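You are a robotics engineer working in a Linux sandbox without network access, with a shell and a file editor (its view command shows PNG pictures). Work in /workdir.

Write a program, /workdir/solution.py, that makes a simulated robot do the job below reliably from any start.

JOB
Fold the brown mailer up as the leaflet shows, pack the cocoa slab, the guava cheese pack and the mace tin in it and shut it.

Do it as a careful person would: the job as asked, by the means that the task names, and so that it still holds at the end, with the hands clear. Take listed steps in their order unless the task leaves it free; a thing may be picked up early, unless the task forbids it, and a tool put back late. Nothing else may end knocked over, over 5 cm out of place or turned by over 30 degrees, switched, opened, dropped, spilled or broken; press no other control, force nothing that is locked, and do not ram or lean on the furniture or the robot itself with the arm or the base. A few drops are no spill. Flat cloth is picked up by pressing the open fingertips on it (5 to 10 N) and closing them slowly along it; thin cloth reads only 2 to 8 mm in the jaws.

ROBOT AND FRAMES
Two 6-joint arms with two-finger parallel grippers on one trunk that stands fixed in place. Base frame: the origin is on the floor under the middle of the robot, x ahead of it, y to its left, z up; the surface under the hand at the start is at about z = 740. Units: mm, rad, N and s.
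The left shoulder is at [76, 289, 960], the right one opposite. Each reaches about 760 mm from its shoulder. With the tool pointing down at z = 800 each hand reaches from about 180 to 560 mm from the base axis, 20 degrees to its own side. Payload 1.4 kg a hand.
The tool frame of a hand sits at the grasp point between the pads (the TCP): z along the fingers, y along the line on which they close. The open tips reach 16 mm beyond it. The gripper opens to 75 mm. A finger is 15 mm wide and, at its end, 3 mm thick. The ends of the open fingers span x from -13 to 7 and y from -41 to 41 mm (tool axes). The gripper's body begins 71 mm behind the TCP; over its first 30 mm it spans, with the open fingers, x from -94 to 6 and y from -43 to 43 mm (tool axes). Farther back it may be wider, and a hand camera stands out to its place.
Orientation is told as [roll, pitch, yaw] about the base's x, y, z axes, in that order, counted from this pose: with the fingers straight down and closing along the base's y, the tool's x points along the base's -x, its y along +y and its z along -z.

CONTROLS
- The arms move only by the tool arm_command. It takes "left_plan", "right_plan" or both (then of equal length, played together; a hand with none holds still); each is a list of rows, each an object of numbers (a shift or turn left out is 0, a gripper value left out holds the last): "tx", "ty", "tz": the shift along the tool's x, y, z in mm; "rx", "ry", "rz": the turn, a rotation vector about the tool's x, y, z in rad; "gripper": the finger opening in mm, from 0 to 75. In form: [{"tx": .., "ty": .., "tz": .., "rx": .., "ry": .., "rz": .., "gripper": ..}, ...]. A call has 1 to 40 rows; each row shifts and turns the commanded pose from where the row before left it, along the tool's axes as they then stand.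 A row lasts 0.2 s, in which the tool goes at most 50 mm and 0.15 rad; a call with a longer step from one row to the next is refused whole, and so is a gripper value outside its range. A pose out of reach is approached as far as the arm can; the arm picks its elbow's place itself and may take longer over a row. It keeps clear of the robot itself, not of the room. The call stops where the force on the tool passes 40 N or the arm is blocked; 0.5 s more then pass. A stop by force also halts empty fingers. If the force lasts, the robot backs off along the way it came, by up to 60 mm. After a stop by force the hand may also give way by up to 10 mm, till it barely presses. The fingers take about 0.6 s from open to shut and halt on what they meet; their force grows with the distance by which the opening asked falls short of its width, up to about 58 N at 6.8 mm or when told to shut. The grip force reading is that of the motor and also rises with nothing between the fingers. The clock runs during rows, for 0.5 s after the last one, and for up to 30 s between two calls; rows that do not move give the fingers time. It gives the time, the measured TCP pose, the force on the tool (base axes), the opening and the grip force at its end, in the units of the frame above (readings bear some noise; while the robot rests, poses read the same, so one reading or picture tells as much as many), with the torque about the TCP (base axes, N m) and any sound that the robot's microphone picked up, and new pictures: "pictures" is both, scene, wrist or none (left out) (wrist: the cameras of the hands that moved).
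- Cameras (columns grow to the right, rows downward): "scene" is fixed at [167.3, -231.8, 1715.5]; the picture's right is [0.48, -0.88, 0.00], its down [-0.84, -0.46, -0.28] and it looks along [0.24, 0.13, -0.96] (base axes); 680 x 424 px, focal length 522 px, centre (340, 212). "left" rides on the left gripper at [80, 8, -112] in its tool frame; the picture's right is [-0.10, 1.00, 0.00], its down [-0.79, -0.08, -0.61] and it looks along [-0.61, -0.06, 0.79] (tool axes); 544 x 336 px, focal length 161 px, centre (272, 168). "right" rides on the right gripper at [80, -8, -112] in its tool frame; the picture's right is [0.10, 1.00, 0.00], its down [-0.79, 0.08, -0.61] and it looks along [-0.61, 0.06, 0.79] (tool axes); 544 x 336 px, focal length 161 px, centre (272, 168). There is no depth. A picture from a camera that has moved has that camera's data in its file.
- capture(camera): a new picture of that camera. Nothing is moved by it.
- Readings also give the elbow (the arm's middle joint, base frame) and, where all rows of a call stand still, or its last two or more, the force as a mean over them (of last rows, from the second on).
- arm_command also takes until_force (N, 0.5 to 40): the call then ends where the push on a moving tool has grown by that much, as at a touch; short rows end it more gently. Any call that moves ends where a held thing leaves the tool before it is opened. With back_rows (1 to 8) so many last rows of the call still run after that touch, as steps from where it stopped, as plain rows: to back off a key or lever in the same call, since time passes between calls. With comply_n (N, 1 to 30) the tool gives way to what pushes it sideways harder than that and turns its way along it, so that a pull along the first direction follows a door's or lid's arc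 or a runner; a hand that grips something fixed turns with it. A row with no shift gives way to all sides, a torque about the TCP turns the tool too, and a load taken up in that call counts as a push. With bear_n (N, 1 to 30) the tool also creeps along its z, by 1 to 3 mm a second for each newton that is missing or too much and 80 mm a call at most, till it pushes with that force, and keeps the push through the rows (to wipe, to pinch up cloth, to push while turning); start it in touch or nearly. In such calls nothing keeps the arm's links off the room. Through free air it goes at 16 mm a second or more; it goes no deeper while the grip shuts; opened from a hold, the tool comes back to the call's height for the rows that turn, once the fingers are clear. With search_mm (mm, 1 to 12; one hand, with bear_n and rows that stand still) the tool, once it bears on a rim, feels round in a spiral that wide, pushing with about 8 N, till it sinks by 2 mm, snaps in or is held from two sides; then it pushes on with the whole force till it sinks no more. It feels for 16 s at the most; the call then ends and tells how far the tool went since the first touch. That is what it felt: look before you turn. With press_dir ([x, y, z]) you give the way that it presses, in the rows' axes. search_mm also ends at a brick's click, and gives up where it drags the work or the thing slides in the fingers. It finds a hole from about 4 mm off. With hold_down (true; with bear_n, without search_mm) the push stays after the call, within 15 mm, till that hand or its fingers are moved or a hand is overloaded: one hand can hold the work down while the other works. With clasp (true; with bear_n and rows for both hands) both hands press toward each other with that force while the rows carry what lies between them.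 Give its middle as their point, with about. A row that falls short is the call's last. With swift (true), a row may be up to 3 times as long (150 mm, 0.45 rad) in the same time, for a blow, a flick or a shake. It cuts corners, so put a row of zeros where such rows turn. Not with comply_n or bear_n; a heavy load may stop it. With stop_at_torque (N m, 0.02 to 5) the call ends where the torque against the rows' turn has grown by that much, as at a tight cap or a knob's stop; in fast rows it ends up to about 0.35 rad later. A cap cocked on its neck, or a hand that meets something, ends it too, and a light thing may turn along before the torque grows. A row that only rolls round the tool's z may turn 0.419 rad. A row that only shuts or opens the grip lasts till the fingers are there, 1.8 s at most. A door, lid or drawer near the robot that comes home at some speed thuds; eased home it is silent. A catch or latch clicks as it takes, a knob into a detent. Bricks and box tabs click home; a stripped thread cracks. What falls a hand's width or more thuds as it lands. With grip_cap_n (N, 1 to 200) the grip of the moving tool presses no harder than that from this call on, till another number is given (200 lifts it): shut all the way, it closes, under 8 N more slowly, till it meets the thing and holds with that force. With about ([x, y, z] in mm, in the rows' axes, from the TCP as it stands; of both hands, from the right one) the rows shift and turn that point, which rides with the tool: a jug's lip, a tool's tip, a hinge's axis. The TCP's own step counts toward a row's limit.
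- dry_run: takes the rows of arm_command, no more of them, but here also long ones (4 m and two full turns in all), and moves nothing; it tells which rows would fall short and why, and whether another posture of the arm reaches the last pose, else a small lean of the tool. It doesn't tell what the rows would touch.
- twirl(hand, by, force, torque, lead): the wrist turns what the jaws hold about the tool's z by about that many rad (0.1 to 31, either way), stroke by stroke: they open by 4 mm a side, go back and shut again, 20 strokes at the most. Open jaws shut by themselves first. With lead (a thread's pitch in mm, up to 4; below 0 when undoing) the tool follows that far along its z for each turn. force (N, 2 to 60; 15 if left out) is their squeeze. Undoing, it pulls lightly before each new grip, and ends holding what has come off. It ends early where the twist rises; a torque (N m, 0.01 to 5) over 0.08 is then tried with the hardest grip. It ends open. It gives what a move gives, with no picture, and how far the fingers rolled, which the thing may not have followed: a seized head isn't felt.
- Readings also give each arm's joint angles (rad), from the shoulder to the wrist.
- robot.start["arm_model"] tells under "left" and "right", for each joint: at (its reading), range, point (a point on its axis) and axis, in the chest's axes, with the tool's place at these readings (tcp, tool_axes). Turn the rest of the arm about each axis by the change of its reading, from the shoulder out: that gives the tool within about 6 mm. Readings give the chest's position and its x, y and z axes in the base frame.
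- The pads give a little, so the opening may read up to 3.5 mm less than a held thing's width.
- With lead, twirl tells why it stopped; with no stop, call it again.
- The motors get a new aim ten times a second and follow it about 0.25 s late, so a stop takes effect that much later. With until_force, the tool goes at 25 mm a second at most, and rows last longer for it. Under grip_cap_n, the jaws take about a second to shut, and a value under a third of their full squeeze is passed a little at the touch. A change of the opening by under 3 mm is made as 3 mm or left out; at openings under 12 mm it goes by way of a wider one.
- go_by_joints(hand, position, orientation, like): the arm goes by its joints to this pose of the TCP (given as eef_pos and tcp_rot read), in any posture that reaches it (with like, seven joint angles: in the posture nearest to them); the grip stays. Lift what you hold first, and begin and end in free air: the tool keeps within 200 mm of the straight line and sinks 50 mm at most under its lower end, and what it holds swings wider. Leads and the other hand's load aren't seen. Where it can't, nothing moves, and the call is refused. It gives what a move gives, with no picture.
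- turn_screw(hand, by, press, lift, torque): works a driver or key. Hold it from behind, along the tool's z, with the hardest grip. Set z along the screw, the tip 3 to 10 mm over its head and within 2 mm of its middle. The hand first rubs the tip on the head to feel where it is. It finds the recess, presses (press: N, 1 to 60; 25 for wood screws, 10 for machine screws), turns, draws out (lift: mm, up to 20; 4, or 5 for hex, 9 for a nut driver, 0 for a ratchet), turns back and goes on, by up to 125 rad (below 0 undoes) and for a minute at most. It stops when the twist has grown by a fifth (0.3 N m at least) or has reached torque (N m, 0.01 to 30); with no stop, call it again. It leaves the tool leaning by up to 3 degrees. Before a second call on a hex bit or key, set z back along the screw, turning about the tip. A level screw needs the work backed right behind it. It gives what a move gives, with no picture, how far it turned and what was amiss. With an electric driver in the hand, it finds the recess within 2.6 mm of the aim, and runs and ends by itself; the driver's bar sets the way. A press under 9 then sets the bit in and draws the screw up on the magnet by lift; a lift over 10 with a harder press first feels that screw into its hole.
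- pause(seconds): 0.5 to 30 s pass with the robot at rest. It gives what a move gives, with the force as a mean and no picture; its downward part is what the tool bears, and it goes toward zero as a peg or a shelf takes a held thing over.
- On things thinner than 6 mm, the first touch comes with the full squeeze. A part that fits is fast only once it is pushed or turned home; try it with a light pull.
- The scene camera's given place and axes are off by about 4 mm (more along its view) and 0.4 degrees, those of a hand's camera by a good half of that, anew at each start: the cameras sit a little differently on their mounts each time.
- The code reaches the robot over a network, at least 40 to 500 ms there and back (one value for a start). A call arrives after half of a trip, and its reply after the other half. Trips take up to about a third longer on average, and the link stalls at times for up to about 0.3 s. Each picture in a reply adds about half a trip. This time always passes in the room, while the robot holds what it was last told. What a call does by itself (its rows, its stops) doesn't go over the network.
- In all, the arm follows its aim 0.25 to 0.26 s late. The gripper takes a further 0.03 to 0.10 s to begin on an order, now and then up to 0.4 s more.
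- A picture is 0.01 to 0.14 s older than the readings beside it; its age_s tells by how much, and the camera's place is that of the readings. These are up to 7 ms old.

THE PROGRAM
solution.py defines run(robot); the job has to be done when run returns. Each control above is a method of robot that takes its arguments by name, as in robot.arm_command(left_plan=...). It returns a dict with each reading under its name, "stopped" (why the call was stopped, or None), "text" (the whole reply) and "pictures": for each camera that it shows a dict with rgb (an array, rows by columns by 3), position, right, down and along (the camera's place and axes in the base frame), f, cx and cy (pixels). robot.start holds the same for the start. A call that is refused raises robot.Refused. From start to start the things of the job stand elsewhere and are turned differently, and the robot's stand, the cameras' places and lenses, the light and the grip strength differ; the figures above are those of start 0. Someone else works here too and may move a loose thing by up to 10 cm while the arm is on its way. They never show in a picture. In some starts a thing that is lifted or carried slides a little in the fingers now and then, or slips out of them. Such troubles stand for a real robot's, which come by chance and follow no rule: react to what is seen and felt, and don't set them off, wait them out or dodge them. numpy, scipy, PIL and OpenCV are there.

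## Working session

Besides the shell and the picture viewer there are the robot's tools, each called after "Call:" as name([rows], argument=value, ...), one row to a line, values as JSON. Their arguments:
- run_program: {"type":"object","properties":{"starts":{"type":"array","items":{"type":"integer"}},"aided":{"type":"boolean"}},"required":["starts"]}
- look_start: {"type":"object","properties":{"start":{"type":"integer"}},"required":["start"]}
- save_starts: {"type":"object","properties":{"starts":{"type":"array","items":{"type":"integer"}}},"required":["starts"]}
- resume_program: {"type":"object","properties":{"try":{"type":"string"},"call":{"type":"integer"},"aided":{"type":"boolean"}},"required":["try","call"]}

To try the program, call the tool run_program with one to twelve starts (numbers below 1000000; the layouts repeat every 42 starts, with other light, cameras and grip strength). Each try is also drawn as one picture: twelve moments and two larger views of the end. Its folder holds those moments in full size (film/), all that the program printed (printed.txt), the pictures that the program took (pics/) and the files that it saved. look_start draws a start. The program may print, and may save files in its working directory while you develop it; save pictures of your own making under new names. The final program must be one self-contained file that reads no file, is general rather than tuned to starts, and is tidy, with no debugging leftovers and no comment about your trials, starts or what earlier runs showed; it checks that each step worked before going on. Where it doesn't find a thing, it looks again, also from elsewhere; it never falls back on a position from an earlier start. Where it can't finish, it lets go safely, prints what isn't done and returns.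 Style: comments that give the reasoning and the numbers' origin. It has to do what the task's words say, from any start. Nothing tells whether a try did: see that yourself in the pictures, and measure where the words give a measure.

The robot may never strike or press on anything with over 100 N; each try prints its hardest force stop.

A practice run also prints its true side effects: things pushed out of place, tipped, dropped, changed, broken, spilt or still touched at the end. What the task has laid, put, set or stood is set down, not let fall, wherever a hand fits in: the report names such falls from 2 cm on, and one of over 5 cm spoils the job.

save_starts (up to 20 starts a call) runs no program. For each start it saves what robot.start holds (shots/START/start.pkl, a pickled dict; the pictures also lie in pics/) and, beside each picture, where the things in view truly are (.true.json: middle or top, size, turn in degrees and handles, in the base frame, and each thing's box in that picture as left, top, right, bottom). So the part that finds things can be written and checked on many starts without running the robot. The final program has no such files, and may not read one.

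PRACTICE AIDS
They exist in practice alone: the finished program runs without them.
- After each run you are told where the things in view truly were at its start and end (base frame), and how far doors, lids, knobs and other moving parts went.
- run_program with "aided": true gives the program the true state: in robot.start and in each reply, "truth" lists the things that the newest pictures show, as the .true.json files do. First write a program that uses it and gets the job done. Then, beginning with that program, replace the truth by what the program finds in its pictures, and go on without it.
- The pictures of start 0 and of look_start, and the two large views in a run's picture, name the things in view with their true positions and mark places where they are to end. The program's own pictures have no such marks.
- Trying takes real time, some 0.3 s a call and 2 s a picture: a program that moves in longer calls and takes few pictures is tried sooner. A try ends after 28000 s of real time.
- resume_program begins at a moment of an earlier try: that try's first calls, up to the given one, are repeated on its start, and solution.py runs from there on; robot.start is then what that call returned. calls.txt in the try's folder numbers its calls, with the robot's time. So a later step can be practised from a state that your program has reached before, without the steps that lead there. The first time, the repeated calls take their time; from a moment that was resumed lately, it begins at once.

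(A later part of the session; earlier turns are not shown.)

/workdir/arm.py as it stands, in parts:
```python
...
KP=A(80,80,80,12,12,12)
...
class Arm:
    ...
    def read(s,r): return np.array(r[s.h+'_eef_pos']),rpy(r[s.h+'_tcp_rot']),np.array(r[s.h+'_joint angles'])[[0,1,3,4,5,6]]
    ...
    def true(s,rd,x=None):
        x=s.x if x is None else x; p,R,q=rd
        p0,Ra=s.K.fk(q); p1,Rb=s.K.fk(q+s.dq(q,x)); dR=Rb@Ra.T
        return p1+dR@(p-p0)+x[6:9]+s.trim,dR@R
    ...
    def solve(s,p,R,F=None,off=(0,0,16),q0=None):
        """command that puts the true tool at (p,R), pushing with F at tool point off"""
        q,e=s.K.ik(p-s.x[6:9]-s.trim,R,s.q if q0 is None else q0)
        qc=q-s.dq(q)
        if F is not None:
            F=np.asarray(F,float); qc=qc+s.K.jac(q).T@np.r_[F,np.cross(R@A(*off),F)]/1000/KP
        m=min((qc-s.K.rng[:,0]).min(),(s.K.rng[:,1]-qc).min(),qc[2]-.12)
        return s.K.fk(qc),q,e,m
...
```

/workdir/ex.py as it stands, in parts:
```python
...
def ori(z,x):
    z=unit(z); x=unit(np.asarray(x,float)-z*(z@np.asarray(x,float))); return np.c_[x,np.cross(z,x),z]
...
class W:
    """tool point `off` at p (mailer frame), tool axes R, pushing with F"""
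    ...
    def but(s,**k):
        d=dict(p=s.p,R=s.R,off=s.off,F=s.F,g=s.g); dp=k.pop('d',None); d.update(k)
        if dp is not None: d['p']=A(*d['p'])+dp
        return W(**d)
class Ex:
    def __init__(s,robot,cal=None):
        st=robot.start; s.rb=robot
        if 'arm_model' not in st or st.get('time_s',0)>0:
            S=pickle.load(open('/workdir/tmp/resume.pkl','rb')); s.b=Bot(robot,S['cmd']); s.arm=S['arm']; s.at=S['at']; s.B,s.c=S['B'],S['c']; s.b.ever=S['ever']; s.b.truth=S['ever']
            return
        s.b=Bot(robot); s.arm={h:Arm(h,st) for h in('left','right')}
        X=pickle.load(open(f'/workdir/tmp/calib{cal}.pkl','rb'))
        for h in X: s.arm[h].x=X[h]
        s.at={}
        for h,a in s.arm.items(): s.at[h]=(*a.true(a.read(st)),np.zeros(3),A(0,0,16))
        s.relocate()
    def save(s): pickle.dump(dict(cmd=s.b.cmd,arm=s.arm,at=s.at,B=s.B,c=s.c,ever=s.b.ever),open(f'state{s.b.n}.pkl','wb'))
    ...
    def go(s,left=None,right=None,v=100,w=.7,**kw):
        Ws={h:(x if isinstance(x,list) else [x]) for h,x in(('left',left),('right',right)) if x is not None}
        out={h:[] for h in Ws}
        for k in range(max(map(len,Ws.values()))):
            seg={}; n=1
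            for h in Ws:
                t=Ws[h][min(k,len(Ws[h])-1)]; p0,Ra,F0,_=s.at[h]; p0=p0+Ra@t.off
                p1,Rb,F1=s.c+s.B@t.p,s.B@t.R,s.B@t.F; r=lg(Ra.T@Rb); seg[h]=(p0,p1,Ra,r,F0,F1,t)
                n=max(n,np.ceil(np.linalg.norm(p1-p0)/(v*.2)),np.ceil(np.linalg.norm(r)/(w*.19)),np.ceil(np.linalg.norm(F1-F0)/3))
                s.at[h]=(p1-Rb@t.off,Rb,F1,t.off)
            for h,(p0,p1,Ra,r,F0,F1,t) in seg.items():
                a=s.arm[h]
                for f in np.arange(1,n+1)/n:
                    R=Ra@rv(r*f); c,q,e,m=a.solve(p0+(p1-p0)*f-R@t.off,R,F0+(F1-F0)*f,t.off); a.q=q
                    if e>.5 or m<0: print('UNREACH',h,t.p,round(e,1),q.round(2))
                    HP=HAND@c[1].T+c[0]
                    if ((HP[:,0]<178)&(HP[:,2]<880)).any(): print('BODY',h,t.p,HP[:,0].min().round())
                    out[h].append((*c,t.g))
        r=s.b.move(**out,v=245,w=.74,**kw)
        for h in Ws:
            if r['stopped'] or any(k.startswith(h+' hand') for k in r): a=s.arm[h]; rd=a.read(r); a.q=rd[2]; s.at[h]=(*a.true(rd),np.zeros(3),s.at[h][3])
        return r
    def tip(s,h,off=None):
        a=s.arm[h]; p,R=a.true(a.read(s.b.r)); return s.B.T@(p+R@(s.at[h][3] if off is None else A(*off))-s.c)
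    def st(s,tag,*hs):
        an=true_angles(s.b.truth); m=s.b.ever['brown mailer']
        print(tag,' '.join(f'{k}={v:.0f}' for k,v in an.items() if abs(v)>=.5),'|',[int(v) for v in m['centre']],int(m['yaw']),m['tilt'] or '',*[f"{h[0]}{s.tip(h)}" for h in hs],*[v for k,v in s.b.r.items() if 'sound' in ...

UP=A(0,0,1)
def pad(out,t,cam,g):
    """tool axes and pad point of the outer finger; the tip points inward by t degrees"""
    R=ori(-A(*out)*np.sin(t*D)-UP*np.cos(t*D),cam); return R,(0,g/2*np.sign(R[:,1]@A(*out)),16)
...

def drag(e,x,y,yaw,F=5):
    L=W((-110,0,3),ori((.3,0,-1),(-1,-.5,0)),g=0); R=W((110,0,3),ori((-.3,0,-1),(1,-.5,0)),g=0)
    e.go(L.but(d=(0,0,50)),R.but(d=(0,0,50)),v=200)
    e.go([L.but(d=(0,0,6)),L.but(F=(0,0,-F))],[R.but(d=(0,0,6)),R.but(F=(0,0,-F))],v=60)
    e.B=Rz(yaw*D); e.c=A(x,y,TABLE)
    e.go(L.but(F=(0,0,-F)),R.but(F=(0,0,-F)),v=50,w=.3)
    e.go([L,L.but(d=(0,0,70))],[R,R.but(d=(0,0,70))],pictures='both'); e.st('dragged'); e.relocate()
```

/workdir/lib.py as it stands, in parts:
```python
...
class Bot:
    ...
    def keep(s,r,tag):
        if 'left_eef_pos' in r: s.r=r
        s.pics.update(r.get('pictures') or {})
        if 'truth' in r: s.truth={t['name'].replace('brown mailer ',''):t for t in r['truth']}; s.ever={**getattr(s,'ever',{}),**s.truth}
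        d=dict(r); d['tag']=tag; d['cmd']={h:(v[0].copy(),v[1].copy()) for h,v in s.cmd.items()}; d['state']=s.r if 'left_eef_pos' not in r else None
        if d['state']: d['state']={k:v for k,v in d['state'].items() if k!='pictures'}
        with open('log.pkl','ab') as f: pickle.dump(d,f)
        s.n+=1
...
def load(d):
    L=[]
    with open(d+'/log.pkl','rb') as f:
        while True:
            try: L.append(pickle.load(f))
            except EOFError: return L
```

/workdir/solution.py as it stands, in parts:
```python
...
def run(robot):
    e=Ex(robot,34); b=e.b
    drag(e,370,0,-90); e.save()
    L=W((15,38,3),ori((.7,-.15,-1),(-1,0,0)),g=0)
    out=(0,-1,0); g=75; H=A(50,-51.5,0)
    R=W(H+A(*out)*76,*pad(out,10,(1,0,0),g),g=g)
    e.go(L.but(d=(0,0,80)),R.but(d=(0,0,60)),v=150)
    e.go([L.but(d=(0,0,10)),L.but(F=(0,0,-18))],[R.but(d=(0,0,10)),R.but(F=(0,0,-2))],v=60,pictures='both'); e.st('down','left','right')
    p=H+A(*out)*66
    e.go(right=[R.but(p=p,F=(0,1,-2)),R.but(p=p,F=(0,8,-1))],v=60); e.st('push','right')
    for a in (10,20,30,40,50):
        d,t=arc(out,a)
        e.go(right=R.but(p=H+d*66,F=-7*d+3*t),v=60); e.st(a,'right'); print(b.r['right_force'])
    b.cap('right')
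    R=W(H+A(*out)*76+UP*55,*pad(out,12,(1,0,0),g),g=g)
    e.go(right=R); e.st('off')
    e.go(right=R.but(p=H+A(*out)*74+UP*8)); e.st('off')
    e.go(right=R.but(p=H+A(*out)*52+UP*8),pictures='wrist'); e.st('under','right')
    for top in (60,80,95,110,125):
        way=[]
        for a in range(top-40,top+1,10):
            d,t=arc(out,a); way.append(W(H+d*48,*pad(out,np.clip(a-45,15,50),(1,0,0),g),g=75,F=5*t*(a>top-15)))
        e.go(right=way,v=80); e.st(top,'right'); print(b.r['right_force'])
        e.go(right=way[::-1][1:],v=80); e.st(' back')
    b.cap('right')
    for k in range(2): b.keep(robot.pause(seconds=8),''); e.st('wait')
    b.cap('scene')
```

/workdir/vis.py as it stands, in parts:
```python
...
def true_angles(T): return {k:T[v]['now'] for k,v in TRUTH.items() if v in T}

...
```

Call:
run_program(starts=[34], aided=true)

```text
start 34: the program ran to its end; ended at 58 s after 30 calls; force stops 0; side effects: spice mailer is still touched; picture: runs/018_start34/film.png
truly, at the start (base frame, mm): brown mailer middle [341.0, 49.0, 741.0], turned -81.0 degrees; cocoa slab middle [543.0, 255.0, 748.0], turned -61.0 degrees; brown mailer inside top [345.0, 50.0, 743.0], turned -81.0 degrees; guava cheese pack middle [552.0, 411.0, 748.0], turned -31.0 degrees; mace tin middle [595.0, -233.0, 748.0], turned -163.0 degrees; brown mailer right wall top middle [365.0, -101.0, 741.0], turned to -0.0 degrees (shut 90.0, open 0.0); brown mailer right outer wall middle [359.0, -65.0, 741.0], turned to -0.0 degrees (shut 90.0, open 0.0); brown mailer right front ear middle [276.0, -65.0, 741.0], turned to -0.0 degrees (shut 90.0, open 0.0); brown mailer right inner wall middle [370.0, -135.0, 741.0], turned to -0.0 degrees (shut 90.0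, open 0.0); brown mailer right back ear middle [439.0, -39.0, 741.0], turned to 0.0 degrees (shut 90.0, open 0.0); brown mailer front wall middle [259.0, 36.0, 741.0], turned to 0.0 degrees (shut 90.0, open 0.0); brown mailer left inner wall middle [313.0, 234.0, 741.0], turned to -0.0 degrees (shut 90.0, open 0.0); brown mailer left wall top middle [318.0, 199.0, 741.0], turned to -0.0 degrees (shut 90.0, open 0.0); brown mailer left outer wall middle [324.0, 164.0, 741.0], turned to -0.0 degrees (shut 90.0, open 0.0); brown mailer back wall middle [425.0, 62.0, 741.0], turned to -0.0 degrees (shut 90.0, open 0.0); brown mailer left front ear middle [244.0, 138.0, 741.0], turned to -0.0 degrees (shut 90.0, open 0.0)
truly, at the end (base frame, mm): brown mailer middle [357.0, 23.0, 741.0], turned -83.0 degrees; cocoa slab middle [543.0, 255.0, 748.0], turned -61.0 degrees; brown mailer inside top [361.0, 23.0, 743.0], turned -83.0 degrees; guava cheese pack middle [552.0, 411.0, 748.0], turned -31.0 degrees; mace tin middle [595.0, -233.0, 748.0], turned -163.0 degrees; brown mailer back wall middle [441.0, 33.0, 741.0], turned to 0.0 degrees (shut 90.0, open 0.0); brown mailer front wall middle [274.0, 12.0, 742.0], turned to 0.1 degrees (shut 90.0, open 0.0); brown mailer right front ear middle [288.0, -90.0, 742.0], turned to 0.0 degrees (shut 90.0, open 0.0); brown mailer left back ear middle [427.0, 135.0, 742.0], turned to 0.0 degrees (shut 90.0, open 0.0); brown mailer right back ear middle [452.0, -69.0, 742.0], turned to 0.0 degrees (shut 90.0, open 0.0); brown mailer right outer wall middle [372.0, -93.0, 742.0], turned to 0.2 degrees (shut 90.0, open 0.0); brown mailer left outer wall middle [343.0, 138.0, 742.0], turned to 0.2 degrees (shut 90.0, open 0.0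); brown mailer lid middle [523.0, 43.0, 742.0], turned to 0.1 degrees (shut 90.0, open 0.0); brown mailer right wall top middle [376.0, -128.0, 742.0], turned to 0.0 degrees (shut 90.0, open 0.0); brown mailer left wall top middle [339.0, 173.0, 742.0], turned to 0.1 degrees (shut 90.0, open 0.0); brown mailer left lid wing middle [510.0, 138.0, 742.0], turned to 0.0 degrees (shut 90.0, open 0.0)
truly, parts that move: brown mailer right wall top turns from 90 (shut) to 0 (open) degrees: -0 at the start, -0 to 0.1 on the way, 0 at the end; brown mailer right outer wall turns from 90 (shut) to 0 (open) degrees: -0 at the start, -0 to 0.3 on the way, 0.2 at the end; brown mailer right front ear turns from 90 (shut) to 0 (open) degrees: -0 at the start, -0 to -0 on the way, 0 at the end; brown mailer right inner wall turns from 90 (shut) to 0 (open) degrees: -0 at the start, -0 to -0 on the way, -0 at the end; brown mailer right back ear turns from 90 (shut) to 0 (open) degrees: 0 at the start, 0 to 0 on the way, 0 at the end; brown mailer front wall turns from 90 (shut) to 0 (open) degrees: 0 at the start, 0 to 10.2 on the way, 0.1 at the end; brown mailer left inner wall turns from 90 (shut) to 0 (open) degrees: -0 at the start, -0 to -0 on the way, -0 at the end; brown mailer left wall top turns from 90 (shut) to 0 (open) degrees: -0 at the start, -0 to 0.1 on the way, 0.1 at the end
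23, 742] -83 
down  | [356, 23, 741] -83  l[ 9.3 35.   4.6] r[  49.5 -127.3    4. ]
push  | [356, 23, 741] -83  r[  50.7 -113.     4.6]
10 front=3 | [356, 23, 741] -83  r[  50.9 -113.     9. ]
[-4.5, -1.1, -1.4]
20 front=10 back=1 | [357, 23, 742] -83 1 r[  51.9 -110.6   18.5]
[-5.2, -1.9, -2.9]
RESYNC  right None [('right hand out of reach, approached as far as the arm can', 'row 1 (row 1: the arm would meet the other arm; short by 9.0 mm and 0.0 rad)')]
30 front=10 back=1 | [357, 23, 742] -83 1 r[  52.  -110.7   18.3]
[-5.2, -0.3, -2.7]
RESYNC  right None [('right hand out of reach, approached as far as the arm can', 'row 1 (row 1: the arm would meet the other arm; short by 18.0 mm and 0.035 rad)')]
40 front=10 back=1 | [357, 23, 742] -83 1 r[  52.1 -110.4   18.9]
[-5.4, -2.7, -1.9]
RESYNC  right None [('right hand out of reach, approached as far as the arm can', 'row 1 (row 1: the arm would meet the other arm; short by 22.0 mm and 0.035 rad)')]
50 front=10 back=1 | [357, 23, 742] -83 1 r[  52.1 -110.4   18.9]
[-5.0, -1.5, -2.3]
off  | [357, 23, 741] -83 
off  | [357, 23, 741] -83 
RESYNC  right None [('right hand out of reach, approached as far as the arm can', 'row 2 (row 2: the arm would meet the other arm; short by 4.0 mm and 0.0 rad)')]
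under  | [357, 23, 741] -83  r[ 33.4 -67.9  23.2]
RESYNC  right None [('right hand out of reach, approached as far as the arm can', 'row 6 (row 6: the arm would meet the other arm; short by 3.0 mm and 0.017 rad)')]
60  | [357, 23, 741] -83  r[ 47.6 -76.1  34. ]
[1.4, 2.9, -1.9]
RESYNC  right None [('right hand out of reach, approached as far as the arm can', 'row 1 (row 1: the arm would meet the other arm; short by 13.0 mm and 0.035 rad)')]
 back  | [357, 23, 741] -83 
RESYNC  right None [('right hand out of reach, approached as far as the arm can', 'row 3 (row 3: the arm would meet the other arm; short by 8.0 mm and 0.0 rad)')]
80  | [357, 23, 741] -83  r[ 51.9 -81.1  37.8]
[-1.1, -0.3, -1.2]
RESYNC  right None [('right hand out of reach, approached as far as the arm can', 'row 1 (row 1: the arm would meet the other arm; short by 8.0 mm and 0.052 rad)')]
 back  | [357, 23, 741] -83 
95  | [357, 23, 741] -83  r[ 44.6 -31.4  62.8]
[0.1, -0.8, 1.6]
 back  | [357, 23, 741] -83 
110  | [357, 23, 741] -83  r[ 46.1 -23.   56.2]
[-1.7, -2.0, 0.0]
 back  | [357, 23, 741] -83 
125  | [357, 23, 741] -83  r[ 49.1 -15.7  45.5]
[-2.6, -2.9, 1.7]
 back  | [357, 23, 741] -83 
wait  | [357, 23, 741] -83 
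wait  | [357, 23, 741] -83
```

View /workdir/runs/018_start34/film.png

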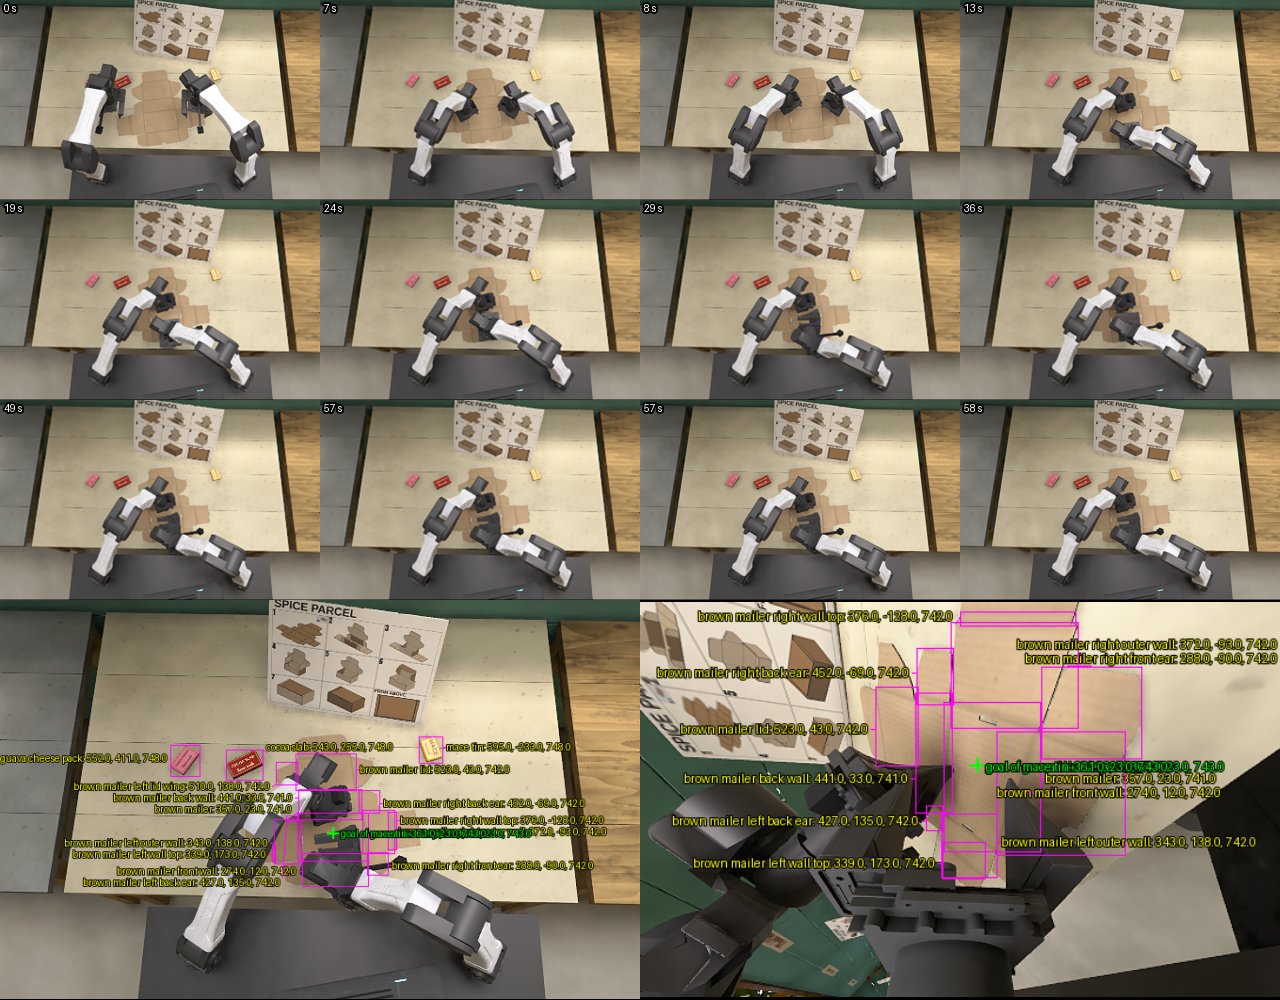

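```bash
cd /workdir && ls runs/018_start34 runs/018_start34/film; head -c 1500 runs/018_start34/printed.txt; python3 -c "
import pickle,numpy as np
s=pickle.load(open('shots/34/start.pkl','rb')); m=s['arm_model']['right']
for k,v in m.items(): print(k,v)"
```

```text
runs/018_start34:
calls.txt
film
film.png
log.pkl
log.txt
pics
printed.txt
solution.py
state5.pkl

runs/018_start34/film:
00_0s.png
01_7s.png
02_8s.png
03_13s.png
04_19s.png
05_24s.png
06_29s.png
07_36s.png
08_49s.png
09_57s.png
10_57s.png
11_58s.png
dragged  | [356, 23, 742] -83 
down  | [356, 23, 741] -83  l[ 9.3 35.   4.6] r[  49.5 -127.3    4. ]
push  | [356, 23, 741] -83  r[  50.7 -113.     4.6]
10 front=3 | [356, 23, 741] -83  r[  50.9 -113.     9. ]
[-4.5, -1.1, -1.4]
20 front=10 back=1 | [357, 23, 742] -83 1 r[  51.9 -110.6   18.5]
[-5.2, -1.9, -2.9]
RESYNC  right None [('right hand out of reach, approached as far as the arm can', 'row 1 (row 1: the arm would meet the other arm; short by 9.0 mm and 0.0 rad)')]
30 front=10 back=1 | [357, 23, 742] -83 1 r[  52.  -110.7   18.3]
[-5.2, -0.3, -2.7]
RESYNC  right None [('right hand out of reach, approached as far as the arm can', 'row 1 (row 1: the arm would meet the other arm; short by 18.0 mm and 0.035 rad)')]
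40 front=10 back=1 | [357, 23, 742] -83 1 r[  52.1 -110.4   18.9]
[-5.4, -2.7, -1.9]
RESYNC  right None [('right hand out of reach, approached as far as the arm can', 'row 1 (row 1: the arm would meet the other arm; short by 22.0 mm and 0.035 rad)')]
50 front=10 back=1 | [357, 23, 742] -83 1 r[  52.1 -110.4   18.9]
[-5.0, -1.5, -2.3]
off  | [357, 23, 741] -83 
off  | [357, 23, 741] -83 
RESYNC  right None [('right hand out of reach, approached as far as the arm can', 'row 2 (row 2: the arm would meet the other arm; short by 4.0 mm and 0.0 rad)')]
under  | [357, 23, 741] -83  r[ 33.4 -67.9  23.2]
RESYNC  right None [('right hand out of reach, approached as far as the arm can', 'row 6 (row 6: the arm would meet the other arm; short by 3.0 mm and 0.017 rad)')]
60  at [0.59917, 0.37804, 0.0, 1.49103, 1.2699, 1.56294, 0.59673]
range [[-2.58309, 3.01942], [-1.53589, 2.05949], [0.0, 0.0], [0.03491, 3.05433], [-1.53589, 1.53589], [0.03491, 3.10669], [-2.05949, 2.05949]]
point [[60.0, -300.0, -40.9], [76.5, -288.7, 0.0], [76.5, -288.7, 0.0], [157.0, -233.7, 245.4], [364.9, -91.7, 230.7], [397.7, -69.4, 156.8], [365.0, -91.4, 121.4]]
axis [[0.0, 0.0, 1.0], [-0.564, 0.8258, 0.0], [0.0, 0.0, 0.0], [-0.564, 0.8258, 0.0], [-0.564, 0.8258, 0.0], [-0.8258, -0.564, -0.0027], [-0.0022, 0.0081, -1.0]]
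slides [False, False, False, False, False, False, False]
tcp [320.7, -90.4, -9.5]
tool_axes [[-1.0, -0.0024, 0.0022], [-0.0024, 1.0, 0.0081], [-0.0022, 0.0081, -1.0]]
```

```bash
cd /workdir && head -12 runs/018_start34/log.txt | cut -c1-260; python3 - <<'E'
import sys; sys.path.insert(0,'/workdir')
from ex import *
L=load('runs/018_start34'); st=L[0]; X=pickle.load(open('tmp/calib34.pkl','rb'))
for h in('left','right'):
    a=Arm(h,st); a.x=X[h]
    for d in L[1:9]:
        if 'left_eef_pos' not in d: continue
        rd=a.read(d); p,R=a.true(rd); qc,_=a.K.ik(*d['cmd'][h],rd[2]); dq=qc-rd[2]
        tau=dq*KP; J=a.K.jac(rd[2]); J=J[:3]+np.cross(J[3:].T,R@A(0,0,16)).T
        F=np.linalg.lstsq(J.T/1000,tau,rcond=None)[0]
        print(h,d['time_s'],'tip',p+R@A(0,0,16),'tau',np.round(tau,2).tolist(),'F',F,d[h+'_force'])
E
```

```text
#1 t=2.6  l: p=[323.9, 158.0, 811.6] e=[-2.1, -1.4, -2.5] F=[-2.0, 0.6, 1.4] g=0.0 r: p=[359.7, -51.3, 811.7] e=[-0.9, 0.9, -2.7] F=[-3.3, -1.9, 0.7] g=0.0  
#2 t=4.5  l: p=[321.0, 159.3, 761.3] e=[-5.8, 2.2, -8.7] F=[0.8, 0.4, 6.4] g=0.0 r: p=[358.4, -51.7, 761.6] e=[-5.9, -5.4, -13.6] F=[0.9, 0.0, 6.5] g=0.0  
#3 t=6.5  l: p=[338.2, 132.8, 759.1] e=[22.8, -18.7, -9.6] F=[-6.2, 6.9, 10.8] g=0.0 r: p=[371.0, -85.9, 762.3] e=[-7.0, -22.4, -13.2] F=[0.8, 1.6, 4.8] g=0.0  
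#4 t=8.3  l: p=[367.3, 111.3, 825.0] e=[0.8, -3.0, 3.9] F=[1.0, 1.6, -2.3] g=0.0 r: p=[369.0, -102.9, 826.3] e=[1.7, 0.2, 2.9] F=[1.6, 1.8, -1.5] g=0.0  
#5 t=10.3  l: p=[392.5, 17.5, 840.0] e=[0.7, -1.9, -1.1] F=[-1.3, 1.4, -0.6] g=0.0 r: p=[263.4, -17.9, 822.4] e=[-0.3, -1.0, -1.6] F=[-1.1, -3.8, 1.1] g=75.0  
#6 t=13.3  l: p=[389.8, 20.5, 760.3] e=[-36.2, 39.2, -54.4] F=[0.4, 0.8, 21.7] g=0.0 r: p=[263.5, -18.2, 764.2] e=[-1.6, -1.6, -7.1] F=[-1.9, -0.7, 4.3] g=74.9  
#7 t=14.9  r: p=[277.9, -18.0, 765.7] e=[34.7, 17.1, 10.0] F=[-6.0, -3.1, 1.4] g=75.0  
#8 t=15.7  r: p=[278.0, -18.1, 769.8] e=[34.3, 17.0, 20.8] F=[-4.5, -1.1, -1.4] g=75.0  
#9 t=16.5  r: p=[280.6, -19.0, 779.4] e=[34.7, 17.3, 20.6] F=[-5.2, -1.9, -2.9] g=75.0  
#10 t=17.4  r: p=[280.5, -19.1, 779.2] e=[38.8, 16.7, 28.8] F=[-5.2, -0.3, -2.7] g=75.0  
#11 t=18.1  r: p=[280.8, -19.2, 779.8] e=[43.3, 15.8, 34.7] F=[-5.4, -2.7, -1.9] g=75.0  
#12 t=19.0  r: p=[280.8, -19.2, 779.8] e=[48.6, 14.8, 39.3] F=[-5.0, -1.5, -2.3] g=75.0  
left 2.6 tip [325.9 159.1 795.5] tau [0.32, 0.55, 0.26, -0.05, -0.06, -0.04] F [-0.  -1.  -2.2] [-2.0, 0.6, 1.4]
left 4.5 tip [322.8 160.5 745.3] tau [0.32, 2.17, 0.65, -0.15, 0.04, -0.05] F [ 1.  -1.7 -8.8] [0.8, 0.4, 6.4]
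left 6.5 tip [338.6 135.6 744.6] tau [0.73, 2.6, -1.03, -1.48, -0.25, -0.21] F [  4.1  -5.1 -12.2] [-6.2, 6.9, 10.8]
left 8.3 tip [369.1 113.2 809.1] tau [0.17, -0.47, -0.78, 0.1, -0.16, -0.07] F [ 0.2 -0.7  1.5] [1.0, 1.6, -2.3]
left 10.3 tip [394.8  14.7 824.1] tau [0.12, 0.56, -0.44, -0.04, -0.04, -0.01] F [ 1.1 -1.5 -1.6] [-1.3, 1.4, -0.6]
left 13.3 tip [391.8  18.  744.6] tau [0.04, 8.24, 4.03, 0.46, 1.02, -0.12] F [  1.7  -1.9 -21.1] [0.4, 0.8, 21.7]
left 14.9 tip [391.8  17.8 744.6] tau [0.04, 8.24, 4.03, 0.46, 1.02, -0.12] F [  1.7  -1.9 -21.1] [-0.3, 0.3, 20.2]
left 15.7 tip [391.8  17.8 744.6] tau [0.04, 8.24, 4.03, 0.46, 1.02, -0.12] F [  1.7  -1.9 -21.1] [0.7, 1.0, 19.2]
right 2.6 tip [359.1 -60.7 795.7] tau [-0.01, 0.67, 0.01, -0.04, -0.08, -0.01] F [ 0.6  0.6 -1.9] [-3.3, -1.9, 0.7]
right 4.5 tip [357.6 -61.4 746. ] tau [-0.01, 2.38, 0.96, -0.19, 0.03, -0.04] F [ 0.8  0.8 -7.1] [0.9, 0.0, 6.5]
right 6.5 tip [369.8 -92.7 746.2] tau [-1.25, 1.81, 1.23, 0.33, 0.72, -0.16] F [ 1.  -3.3 -4.6] [0.8, 1.6, 4.8]
right 8.3 tip [ 368.  -110.3  810.2] tau [-0.05, -0.55, -0.06, -0.01, 0.07, -0.02] F [-0.3 -0.5  1.6] [1.6, 1.8, -1.5]
right 10.3 tip [272.4 -36.7 808. ] tau [0.17, 0.52, 0.04, 0.0, 0.06, -0.02] F [ 0.1  0.5 -1.5] [-1.1, -3.8, 1.1]
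right 13.3 tip [272.4 -37.3 750.4] tau [0.17, 1.35, 0.6, -0.23, -0.01, -0.03] F [ 0.3  0.6 -4.6] [-1.9, -0.7, 4.3]
right 14.9 tip [286.6 -36.7 751.8] tau [-1.56, 0.51, -2.08, -1.27, 0.98, -0.3] F [ 8.1  2.7 -5. ] [-6.0, -3.1, 1.4]
right 15.7 tip [286.6 -36.9 756. ] tau [-1.61, -2.06, -2.03, -0.92, 0.95, -0.32] F [5.8 0.3 4. ] [-4.5, -1.1, -1.4]
```

```bash
cd /workdir
python3 - <<'E'
s=open('/workdir/ex.py').read()
s=s.replace("        for h in X: s.arm[h].x=X[h]","        for h in X: s.arm[h].x=X[h]; s.arm[h].trim=A(0,0,-3)")
s=s.replace("""    e.go(L.but(F=(0,0,-F)),R.but(F=(0,0,-F)),v=50,w=.3)
""","""    dl=np.zeros(3); dr=np.zeros(3)
    for k in range(3):
        e.go(L.but(F=(0,0,-F),d=dl),R.but(F=(0,0,-F),d=dr),v=50,w=.3)
        dl+=(L.p-e.tip('left'))*A(1,1,0); dr+=(R.p-e.tip('right'))*A(1,1,0)
""").replace("def drag(e,x,y,yaw,F=5)","def drag(e,x,y,yaw,F=2.5)")
open('/workdir/ex.py','w').write(s)
s=open('/workdir/solution.py').read()
s=s.replace("L=W((15,38,3),ori((.7,-.15,-1),(-1,0,0)),g=0)","L=W((-40,0,3),ori((.9,0,-1),(0,-1,0)),g=0)").replace("H=A(50,","H=A(62,").replace("-18))","-24))")
s=s.replace("F=-7*d+3*t","F=-8*d+t*min(a/5,4)")
open('/workdir/solution.py','w').write(s)
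E
```

```text
(no output)
```

Call:
run_program(starts=[34], aided=true)

```text
start 34: the program ran to its end; ended at 64 s after 32 calls; force stops 0; side effects: spice mailer is still touched; picture: runs/019_start34/film.png
truly, at the start (base frame, mm): brown mailer middle [341.0, 49.0, 741.0], turned -81.0 degrees; cocoa slab middle [543.0, 255.0, 748.0], turned -61.0 degrees; brown mailer inside top [345.0, 50.0, 743.0], turned -81.0 degrees; guava cheese pack middle [552.0, 411.0, 748.0], turned -31.0 degrees; mace tin middle [595.0, -233.0, 748.0], turned -163.0 degrees; brown mailer right wall top middle [365.0, -101.0, 741.0], turned to -0.0 degrees (shut 90.0, open 0.0); brown mailer right outer wall middle [359.0, -65.0, 741.0], turned to -0.0 degrees (shut 90.0, open 0.0); brown mailer right front ear middle [276.0, -65.0, 741.0], turned to -0.0 degrees (shut 90.0, open 0.0); brown mailer right inner wall middle [370.0, -135.0, 741.0], turned to -0.0 degrees (shut 90.0, open 0.0); brown mailer right back ear middle [439.0, -39.0, 741.0], turned to 0.0 degrees (shut 90.0, open 0.0); brown mailer front wall middle [259.0, 36.0, 741.0], turned to 0.0 degrees (shut 90.0, open 0.0); brown mailer left inner wall middle [313.0, 234.0, 741.0], turned to -0.0 degrees (shut 90.0, open 0.0); brown mailer left wall top middle [318.0, 199.0, 741.0], turned to -0.0 degrees (shut 90.0, open 0.0); brown mailer left outer wall middle [324.0, 164.0, 741.0], turned to -0.0 degrees (shut 90.0, open 0.0); brown mailer back wall middle [425.0, 62.0, 741.0], turned to -0.0 degrees (shut 90.0, open 0.0); brown mailer left front ear middle [244.0, 138.0, 741.0], turned to -0.0 degrees (shut 90.0, open 0.0)
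truly, at the end (base frame, mm): brown mailer middle [369.0, 12.0, 741.0], turned -85.0 degrees; cocoa slab middle [543.0, 255.0, 748.0], turned -61.0 degrees; brown mailer inside top [373.0, 12.0, 743.0], turned -85.0 degrees; guava cheese pack middle [552.0, 411.0, 748.0], turned -31.0 degrees; mace tin middle [595.0, -233.0, 748.0], turned -163.0 degrees; brown mailer left outer wall middle [359.0, 127.0, 742.0], turned to 0.0 degrees (shut 90.0, open 0.0); brown mailer left front ear middle [278.0, 107.0, 742.0], turned to 0.0 degrees (shut 90.0, open 0.0); brown mailer left wall top middle [356.0, 163.0, 742.0], turned to 0.1 degrees (shut 90.0, open 0.0); brown mailer right front ear middle [295.0, -98.0, 742.0], turned to 0.0 degrees (shut 90.0, open 0.0); brown mailer left back ear middle [443.0, 121.0, 742.0], turned to 0.0 degrees (shut 90.0, open 0.0); brown mailer front wall middle [286.0, 5.0, 742.0], turned to 0.8 degrees (shut 90.0, open 0.0); brown mailer back wall middle [453.0, 19.0, 742.0], turned to 0.0 degrees (shut 90.0, open 0.0); brown mailer right outer wall middle [379.0, -104.0, 742.0], turned to 0.0 degrees (shut 90.0, open 0.0); brown mailer right wall top middle [382.0, -140.0, 742.0], turned to 0.1 degrees (shut 90.0, open 0.0); brown mailer left inner wall middle [353.0, 198.0, 742.0], turned to 0.0 degrees (shut 90.0, open 0.0); brown mailer right inner wall middle [385.0, -175.0, 742.0], turned to -0.0 degrees (shut 90.0, open 0.0)
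truly, parts that move: brown mailer right wall top turns from 90 (shut) to 0 (open) degrees: -0 at the start, -0 to 0.1 on the way, 0.1 at the end; brown mailer right outer wall turns from 90 (shut) to 0 (open) degrees: -0 at the start, -0 to -0 on the way, 0 at the end; brown mailer right front ear turns from 90 (shut) to 0 (open) degrees: -0 at the start, -0 to -0 on the way, 0 at the end; brown mailer right inner wall turns from 90 (shut) to 0 (open) degrees: -0 at the start, -0 to -0 on the way, -0 at the end; brown mailer right back ear turns from 90 (shut) to 0 (open) degrees: 0 at the start, 0 to 0 on the way, 0 at the end; brown mailer front wall turns from 90 (shut) to 0 (open) degrees: 0 at the start, 0 to 0.8 on the way, 0.8 at the end; brown mailer left inner wall turns from 90 (shut) to 0 (open) degrees: -0 at the start, -0 to -0 on the way, 0 at the end; brown mailer left wall top turns from 90 (shut) to 0 (open) degrees: -0 at the start, -0 to 0.1 on the way, 0.1 at the end
dragged  | [365, 11, 742] -87 
down  | [365, 11, 741] -87  l[-47.3  -4.8  -3. ] r[  62.2 -128.9    1. ]
push  | [367, 11, 741] -87  r[  64.2 -110.8    1.6]
10 front=1 | [369, 12, 741] -85  r[ 57.5 -88.2  14.7]
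[-0.5, 2.1, -2.8]
20 front=1 | [369, 12, 741] -85  r[ 46.2 -68.1  32.5]
[-0.2, 0.1, -2.4]
30 front=1 | [369, 12, 741] -85  r[ 47.9 -64.2  40. ]
[-1.6, -0.3, -1.8]
40 front=1 | [369, 12, 741] -85  r[ 49.9 -59.   46.7]
[-2.4, -2.7, -0.9]
50 front=1 | [369, 12, 741] -85  r[ 50.1 -52.4  53.6]
[-1.1, -0.3, -0.6]
off front=1 | [369, 12, 741] -85 
off front=1 | [369, 12, 741] -85 
under front=1 | [369, 12, 741] -85  r[  61.8 -103.6    8.9]
60 front=1 | [369, 12, 741] -85  r[ 53.4 -51.5  49.9]
[-0.8, -0.4, -0.5]
 back front=1 | [369, 12, 741] -85 
80 front=1 | [369, 12, 741] -85  r[ 55.6 -39.4  58. ]
[0.4, 2.4, 0.1]
 back front=1 | [369, 12, 741] -85 
95 front=1 | [369, 12, 741] -85  r[ 58.7 -34.4  57.9]
[0.1, 0.4, 1.3]
 back front=1 | [369, 12, 741] -85 
110 front=1 | [369, 12, 741] -85  r[ 59.7 -26.4  50.5]
[-1.4, -0.8, 0.5]
 back front=1 | [369, 12, 741] -85 
125 front=1 | [369, 12, 741] -85  r[ 62.8 -19.6  39.6]
[-1.0, -1.0, 0.9]
 back front=1 | [369, 12, 741] -85 
wait front=1 | [369, 12, 741] -85 
wait front=1 | [369, 12, 741] -85
```

```bash
cd /workdir
python3 - <<'E'
s=open('/workdir/arm.py').read()
s=s.replace("        q,e=s.K.ik(p-s.x[6:9]-s.trim","        if F is not None: F=np.asarray(F,float); p=p+.55*(F-R[:,2]*(F@R[:,2]))\n        q,e=s.K.ik(p-s.x[6:9]-s.trim")
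open('/workdir/arm.py','w').write(s)
E
cat > solution.py <<'E'
import sys; sys.path.insert(0,'/workdir')
from ex import *
def run(robot):
    e=Ex(robot,34); b=e.b
    drag(e,370,0,-90); e.save()
    e.go(left=W((-170,0,120),ori((.3,0,-1),(-1,-.5,0))),v=200)
    out=A(0,-1,0); H=A(35,-51.5,0); P=H-out*5+UP*2.8
    def rock(t,gap,F=0,g=None,dz=0):
        R,o=pad(out,t,(1,0,0),gap); return W(P+UP*dz,R,A(*o)*A(1,-1,1),(0,0,-F),g)
    def show(t): e.st(t,'right'); print('   ',b.r['right_force'],b.r['right_finger_gap'],b.r['right_gripper_force'])
    e.go(right=rock(3,75,0,75,50),v=200)
    e.go(right=[rock(3,75,0,75,8),rock(3,75,18)],v=60,pictures='wrist'); show('down')
    e.go(right=[rock(3,73,18,0)]*8,grip_cap_n=9); show('grip')
    for t in (-5,-15,-25,-35,-42):
        e.go(right=rock(t,71,18),w=.4); show(t)
    b.cap('right')
    e.go(right=[rock(-35,71,15),rock(-30,75,10,75),rock(-25,75,10),rock(-10,75,10),rock(3,75,15)],w=.4,pictures='wrist'); show('back')
E
```

```text
(no output)
```

Call:
run_program(starts=[34], aided=true)

```text
start 34: the program ran to its end; ended at 28 s after 17 calls; force stops 0; side effects: none; picture: runs/020_start34/film.png
truly, at the start (base frame, mm): brown mailer middle [341.0, 49.0, 741.0], turned -81.0 degrees; cocoa slab middle [543.0, 255.0, 748.0], turned -61.0 degrees; brown mailer inside top [345.0, 50.0, 743.0], turned -81.0 degrees; guava cheese pack middle [552.0, 411.0, 748.0], turned -31.0 degrees; mace tin middle [595.0, -233.0, 748.0], turned -163.0 degrees; brown mailer right wall top middle [365.0, -101.0, 741.0], turned to -0.0 degrees (shut 90.0, open 0.0); brown mailer right outer wall middle [359.0, -65.0, 741.0], turned to -0.0 degrees (shut 90.0, open 0.0); brown mailer right front ear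 middle [276.0, -65.0, 741.0], turned to -0.0 degrees (shut 90.0, open 0.0); brown mailer right inner wall middle [370.0, -135.0, 741.0], turned to -0.0 degrees (shut 90.0, open 0.0); brown mailer right back ear middle [439.0, -39.0, 741.0], turned to 0.0 degrees (shut 90.0, open 0.0); brown mailer front wall middle [259.0, 36.0, 741.0], turned to 0.0 degrees (shut 90.0, open 0.0); brown mailer left inner wall middle [313.0, 234.0, 741.0], turned to -0.0 degrees (shut 90.0, open 0.0); brown mailer left wall top middle [318.0, 199.0, 741.0], turned to -0.0 degrees (shut 90.0, open 0.0); brown mailer left outer wall middle [324.0, 164.0, 741.0], turned to -0.0 degrees (shut 90.0, open 0.0); brown mailer back wall middle [425.0, 62.0, 741.0], turned to -0.0 degrees (shut 90.0, open 0.0); brown mailer left front ear middle [244.0, 138.0, 741.0], turned to -0.0 degrees (shut 90.0, open 0.0)
truly, at the end (base frame, mm): brown mailer middle [396.0, 43.0, 742.0], turned -86.0 degrees; cocoa slab middle [543.0, 255.0, 748.0], turned -61.0 degrees; brown mailer inside top [400.0, 43.0, 743.0], turned -86.0 degrees; guava cheese pack middle [552.0, 411.0, 748.0], turned -31.0 degrees; mace tin middle [595.0, -233.0, 748.0], turned -163.0 degrees; brown mailer front wall middle [313.0, 37.0, 748.0], turned to 11.8 degrees (shut 90.0, open 0.0); brown mailer right front ear middle [322.0, -66.0, 748.0], turned to 0.0 degrees (shut 90.0, open 0.0); brown mailer right outer wall middle [405.0, -73.0, 742.0], turned to 0.1 degrees (shut 90.0, open 0.0); brown mailer left wall top middle [384.0, 194.0, 742.0], turned to 0.1 degrees (shut 90.0, open 0.0); brown mailer left outer wall middle [387.0, 159.0, 742.0], turned to 0.0 degrees (shut 90.0, open 0.0); brown mailer left inner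 wall middle [381.0, 229.0, 742.0], turned to -0.0 degrees (shut 90.0, open 0.0); brown mailer left front ear middle [306.0, 139.0, 748.0], turned to 0.0 degrees (shut 90.0, open 0.0); brown mailer right wall top middle [407.0, -108.0, 742.0], turned to 0.1 degrees (shut 90.0, open 0.0); brown mailer right inner wall middle [410.0, -143.0, 742.0], turned to -0.0 degrees (shut 90.0, open 0.0); brown mailer left back ear middle [470.0, 152.0, 742.0], turned to 0.0 degrees (shut 90.0, open 0.0); brown mailer back wall middle [480.0, 49.0, 742.0], turned to -0.0 degrees (shut 90.0, open 0.0)
truly, parts that move: brown mailer right wall top turns from 90 (shut) to 0 (open) degrees: -0 at the start, -0 to 0.1 on the way, 0.1 at the end; brown mailer right outer wall turns from 90 (shut) to 0 (open) degrees: -0 at the start, -0 to 0.1 on the way, 0.1 at the end; brown mailer right front ear turns from 90 (shut) to 0 (open) degrees: -0 at the start, -0 to -0 on the way, 0 at the end; brown mailer right inner wall turns from 90 (shut) to 0 (open) degrees: -0 at the start, -0 to -0 on the way, -0 at the end; brown mailer right back ear turns from 90 (shut) to 0 (open) degrees: 0 at the start, 0 to 0 on the way, 0 at the end; brown mailer front wall turns from 90 (shut) to 0 (open) degrees: 0 at the start, 0 to 38.2 on the way, 11.8 at the end; brown mailer left inner wall turns from 90 (shut) to 0 (open) degrees: -0 at the start, -0 to -0 on the way, -0 at the end; brown mailer left wall top turns from 90 (shut) to 0 (open) degrees: -0 at the start, -0 to 0.1 on the way, 0.1 at the end
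dragged  | [365, 11, 742] -87 
down  | [365, 11, 742] -87  r[ 35.7 -54.9   0.6]
    [-1.3, 0.5, 16.6] 75.0 0.0
grip  | [363, 11, 742] -87  r[ 36.  -53.2   0.4]
    [-0.2, 0.4, 16.1] 63.4 5.8
-5 front=8 | [363, 11, 742] -87  r[ 37.4 -53.5   0.6]
    [-2.2, -1.4, 16.5] 61.3 11.5
-15 front=18 | [363, 11, 741] -87  r[ 37.5 -52.2   0.1]
    [-4.7, -1.3, 15.4] 61.3 11.0
-25 front=28 | [363, 11, 741] -87  r[ 37.4 -50.8  -0.5]
    [-4.7, -3.2, 16.2] 61.3 10.7
-35 front=38 | [363, 11, 741] -87  r[ 37.6 -50.1  -1.4]
    [-6.0, -3.8, 16.2] 60.8 9.1
UNREACH right [ 35.  -46.5   2.8] 34.4 [ 0.8  1.3  0.8  1.5  1.1 -1. ]
-42 front=36 | [399, 43, 741] -87  r[  7.2 -11.9  -2.1]
    [-16.7, -13.3, 29.3] 60.6 7.0
back front=12 | [396, 43, 742] -86  r[  9.8 -27.8   6.9]
    [3.5, 2.0, 13.2] 74.1 0.1
```

```bash
cd /workdir
python3 - <<'E'
s=open('/workdir/ex.py').read()
s=s.replace("if e>.5 or m<0: print('UNREACH',h,t.p,round(e,1),q.round(2))","if e>2 or m<-.02: raise RuntimeError(f'UNREACH {h} {t.p} {e:.1f} {q.round(2)} {m:.2f}')")
s+='''
class Rocker:
    def __init__(s,e,h,out,cam): s.e,s.h,s.out,s.cam=e,h,A(*out),cam
    def w(s,t,gap,F=0,g=None,dz=0):
        R,o=pad(s.out,t,s.cam,gap); return W(s.P+UP*dz,R,A(*o)*A(1,-1,1),(0,0,-F),g)
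    def go(s,x,**k): return s.e.go(**{s.h:x},**k)
    def show(s,t): b=s.e.b; s.e.st(t,s.h); print('   ',b.r[s.h+'_force'],b.r[s.h+'_finger_gap'],b.r[s.h+'_gripper_force'])
    def land(s,P,F=18,t=3,high=30):
        s.P=A(*P); s.go([s.w(t,75,0,75,high)],v=200); s.go([s.w(t,75,0,75,6),s.w(t,75,1),s.w(t,75,1),s.w(t,75,F)],v=60)
'''
open('/workdir/ex.py','w').write(s)
E
cp runs/020_start34/state7.pkl tmp/resume.pkl 2>/dev/null || ls runs/020_start34; cat runs/020_start34/calls.txt | cut -c1-100 | head -12
cat > solution.py <<'E'
import sys; sys.path.insert(0,'/workdir')
from ex import *
def run(robot):
    e=Ex(robot,34); b=e.b
    e.go(left=W((-170,0,120),ori((.3,0,-1),(-1,-.5,0))),v=200)
    k=Rocker(e,'right',(0,-1,0),(1,0,0)); th=0
    for i in range(5):
        d=min(70-66*np.cos(th*D),32)
        k.land((35,-51.5+d,2.8),high=50 if i==0 else 10); k.show('down')
        k.go([k.w(3,73,18,0)]*8,grip_cap_n=9); k.show('grip')
        for t in (-15,-33):
            k.go([k.w(t,b.r['right_finger_gap'],18)],w=.5); k.show(t)
        if true_angles(b.truth)['front']>100: break
        g=b.r['right_finger_gap']
        k.go([k.w(-25,g,15),k.w(-15,75,10,75),k.w(3,75,5),k.w(3,75,0,dz=5)],w=.6); k.show('back'); th=true_angles(b.truth)['front']
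    b.cap('right'); g=b.r['right_finger_gap']
    k.go([k.w(-25,g,15),k.w(-15,75,10,75),k.w(3,75,5),k.w(3,75,0,dz=5)],w=.6); k.show('back')
    for i in range(2): b.keep(robot.pause(seconds=8),''); e.st('wait')
    b.cap('scene')
E
```

```text
1 2.6 s arm_command
2 4.3 s arm_command
3 6.3 s arm_command
4 7.3 s arm_command
5 8.1 s arm_command
6 9.9 s arm_command
7 11.3 s arm_command
8 12.9 s arm_command
9 15.5 s arm_command
10 17.8 s arm_command
11 19.3 s arm_command
12 20.5 s arm_command
```

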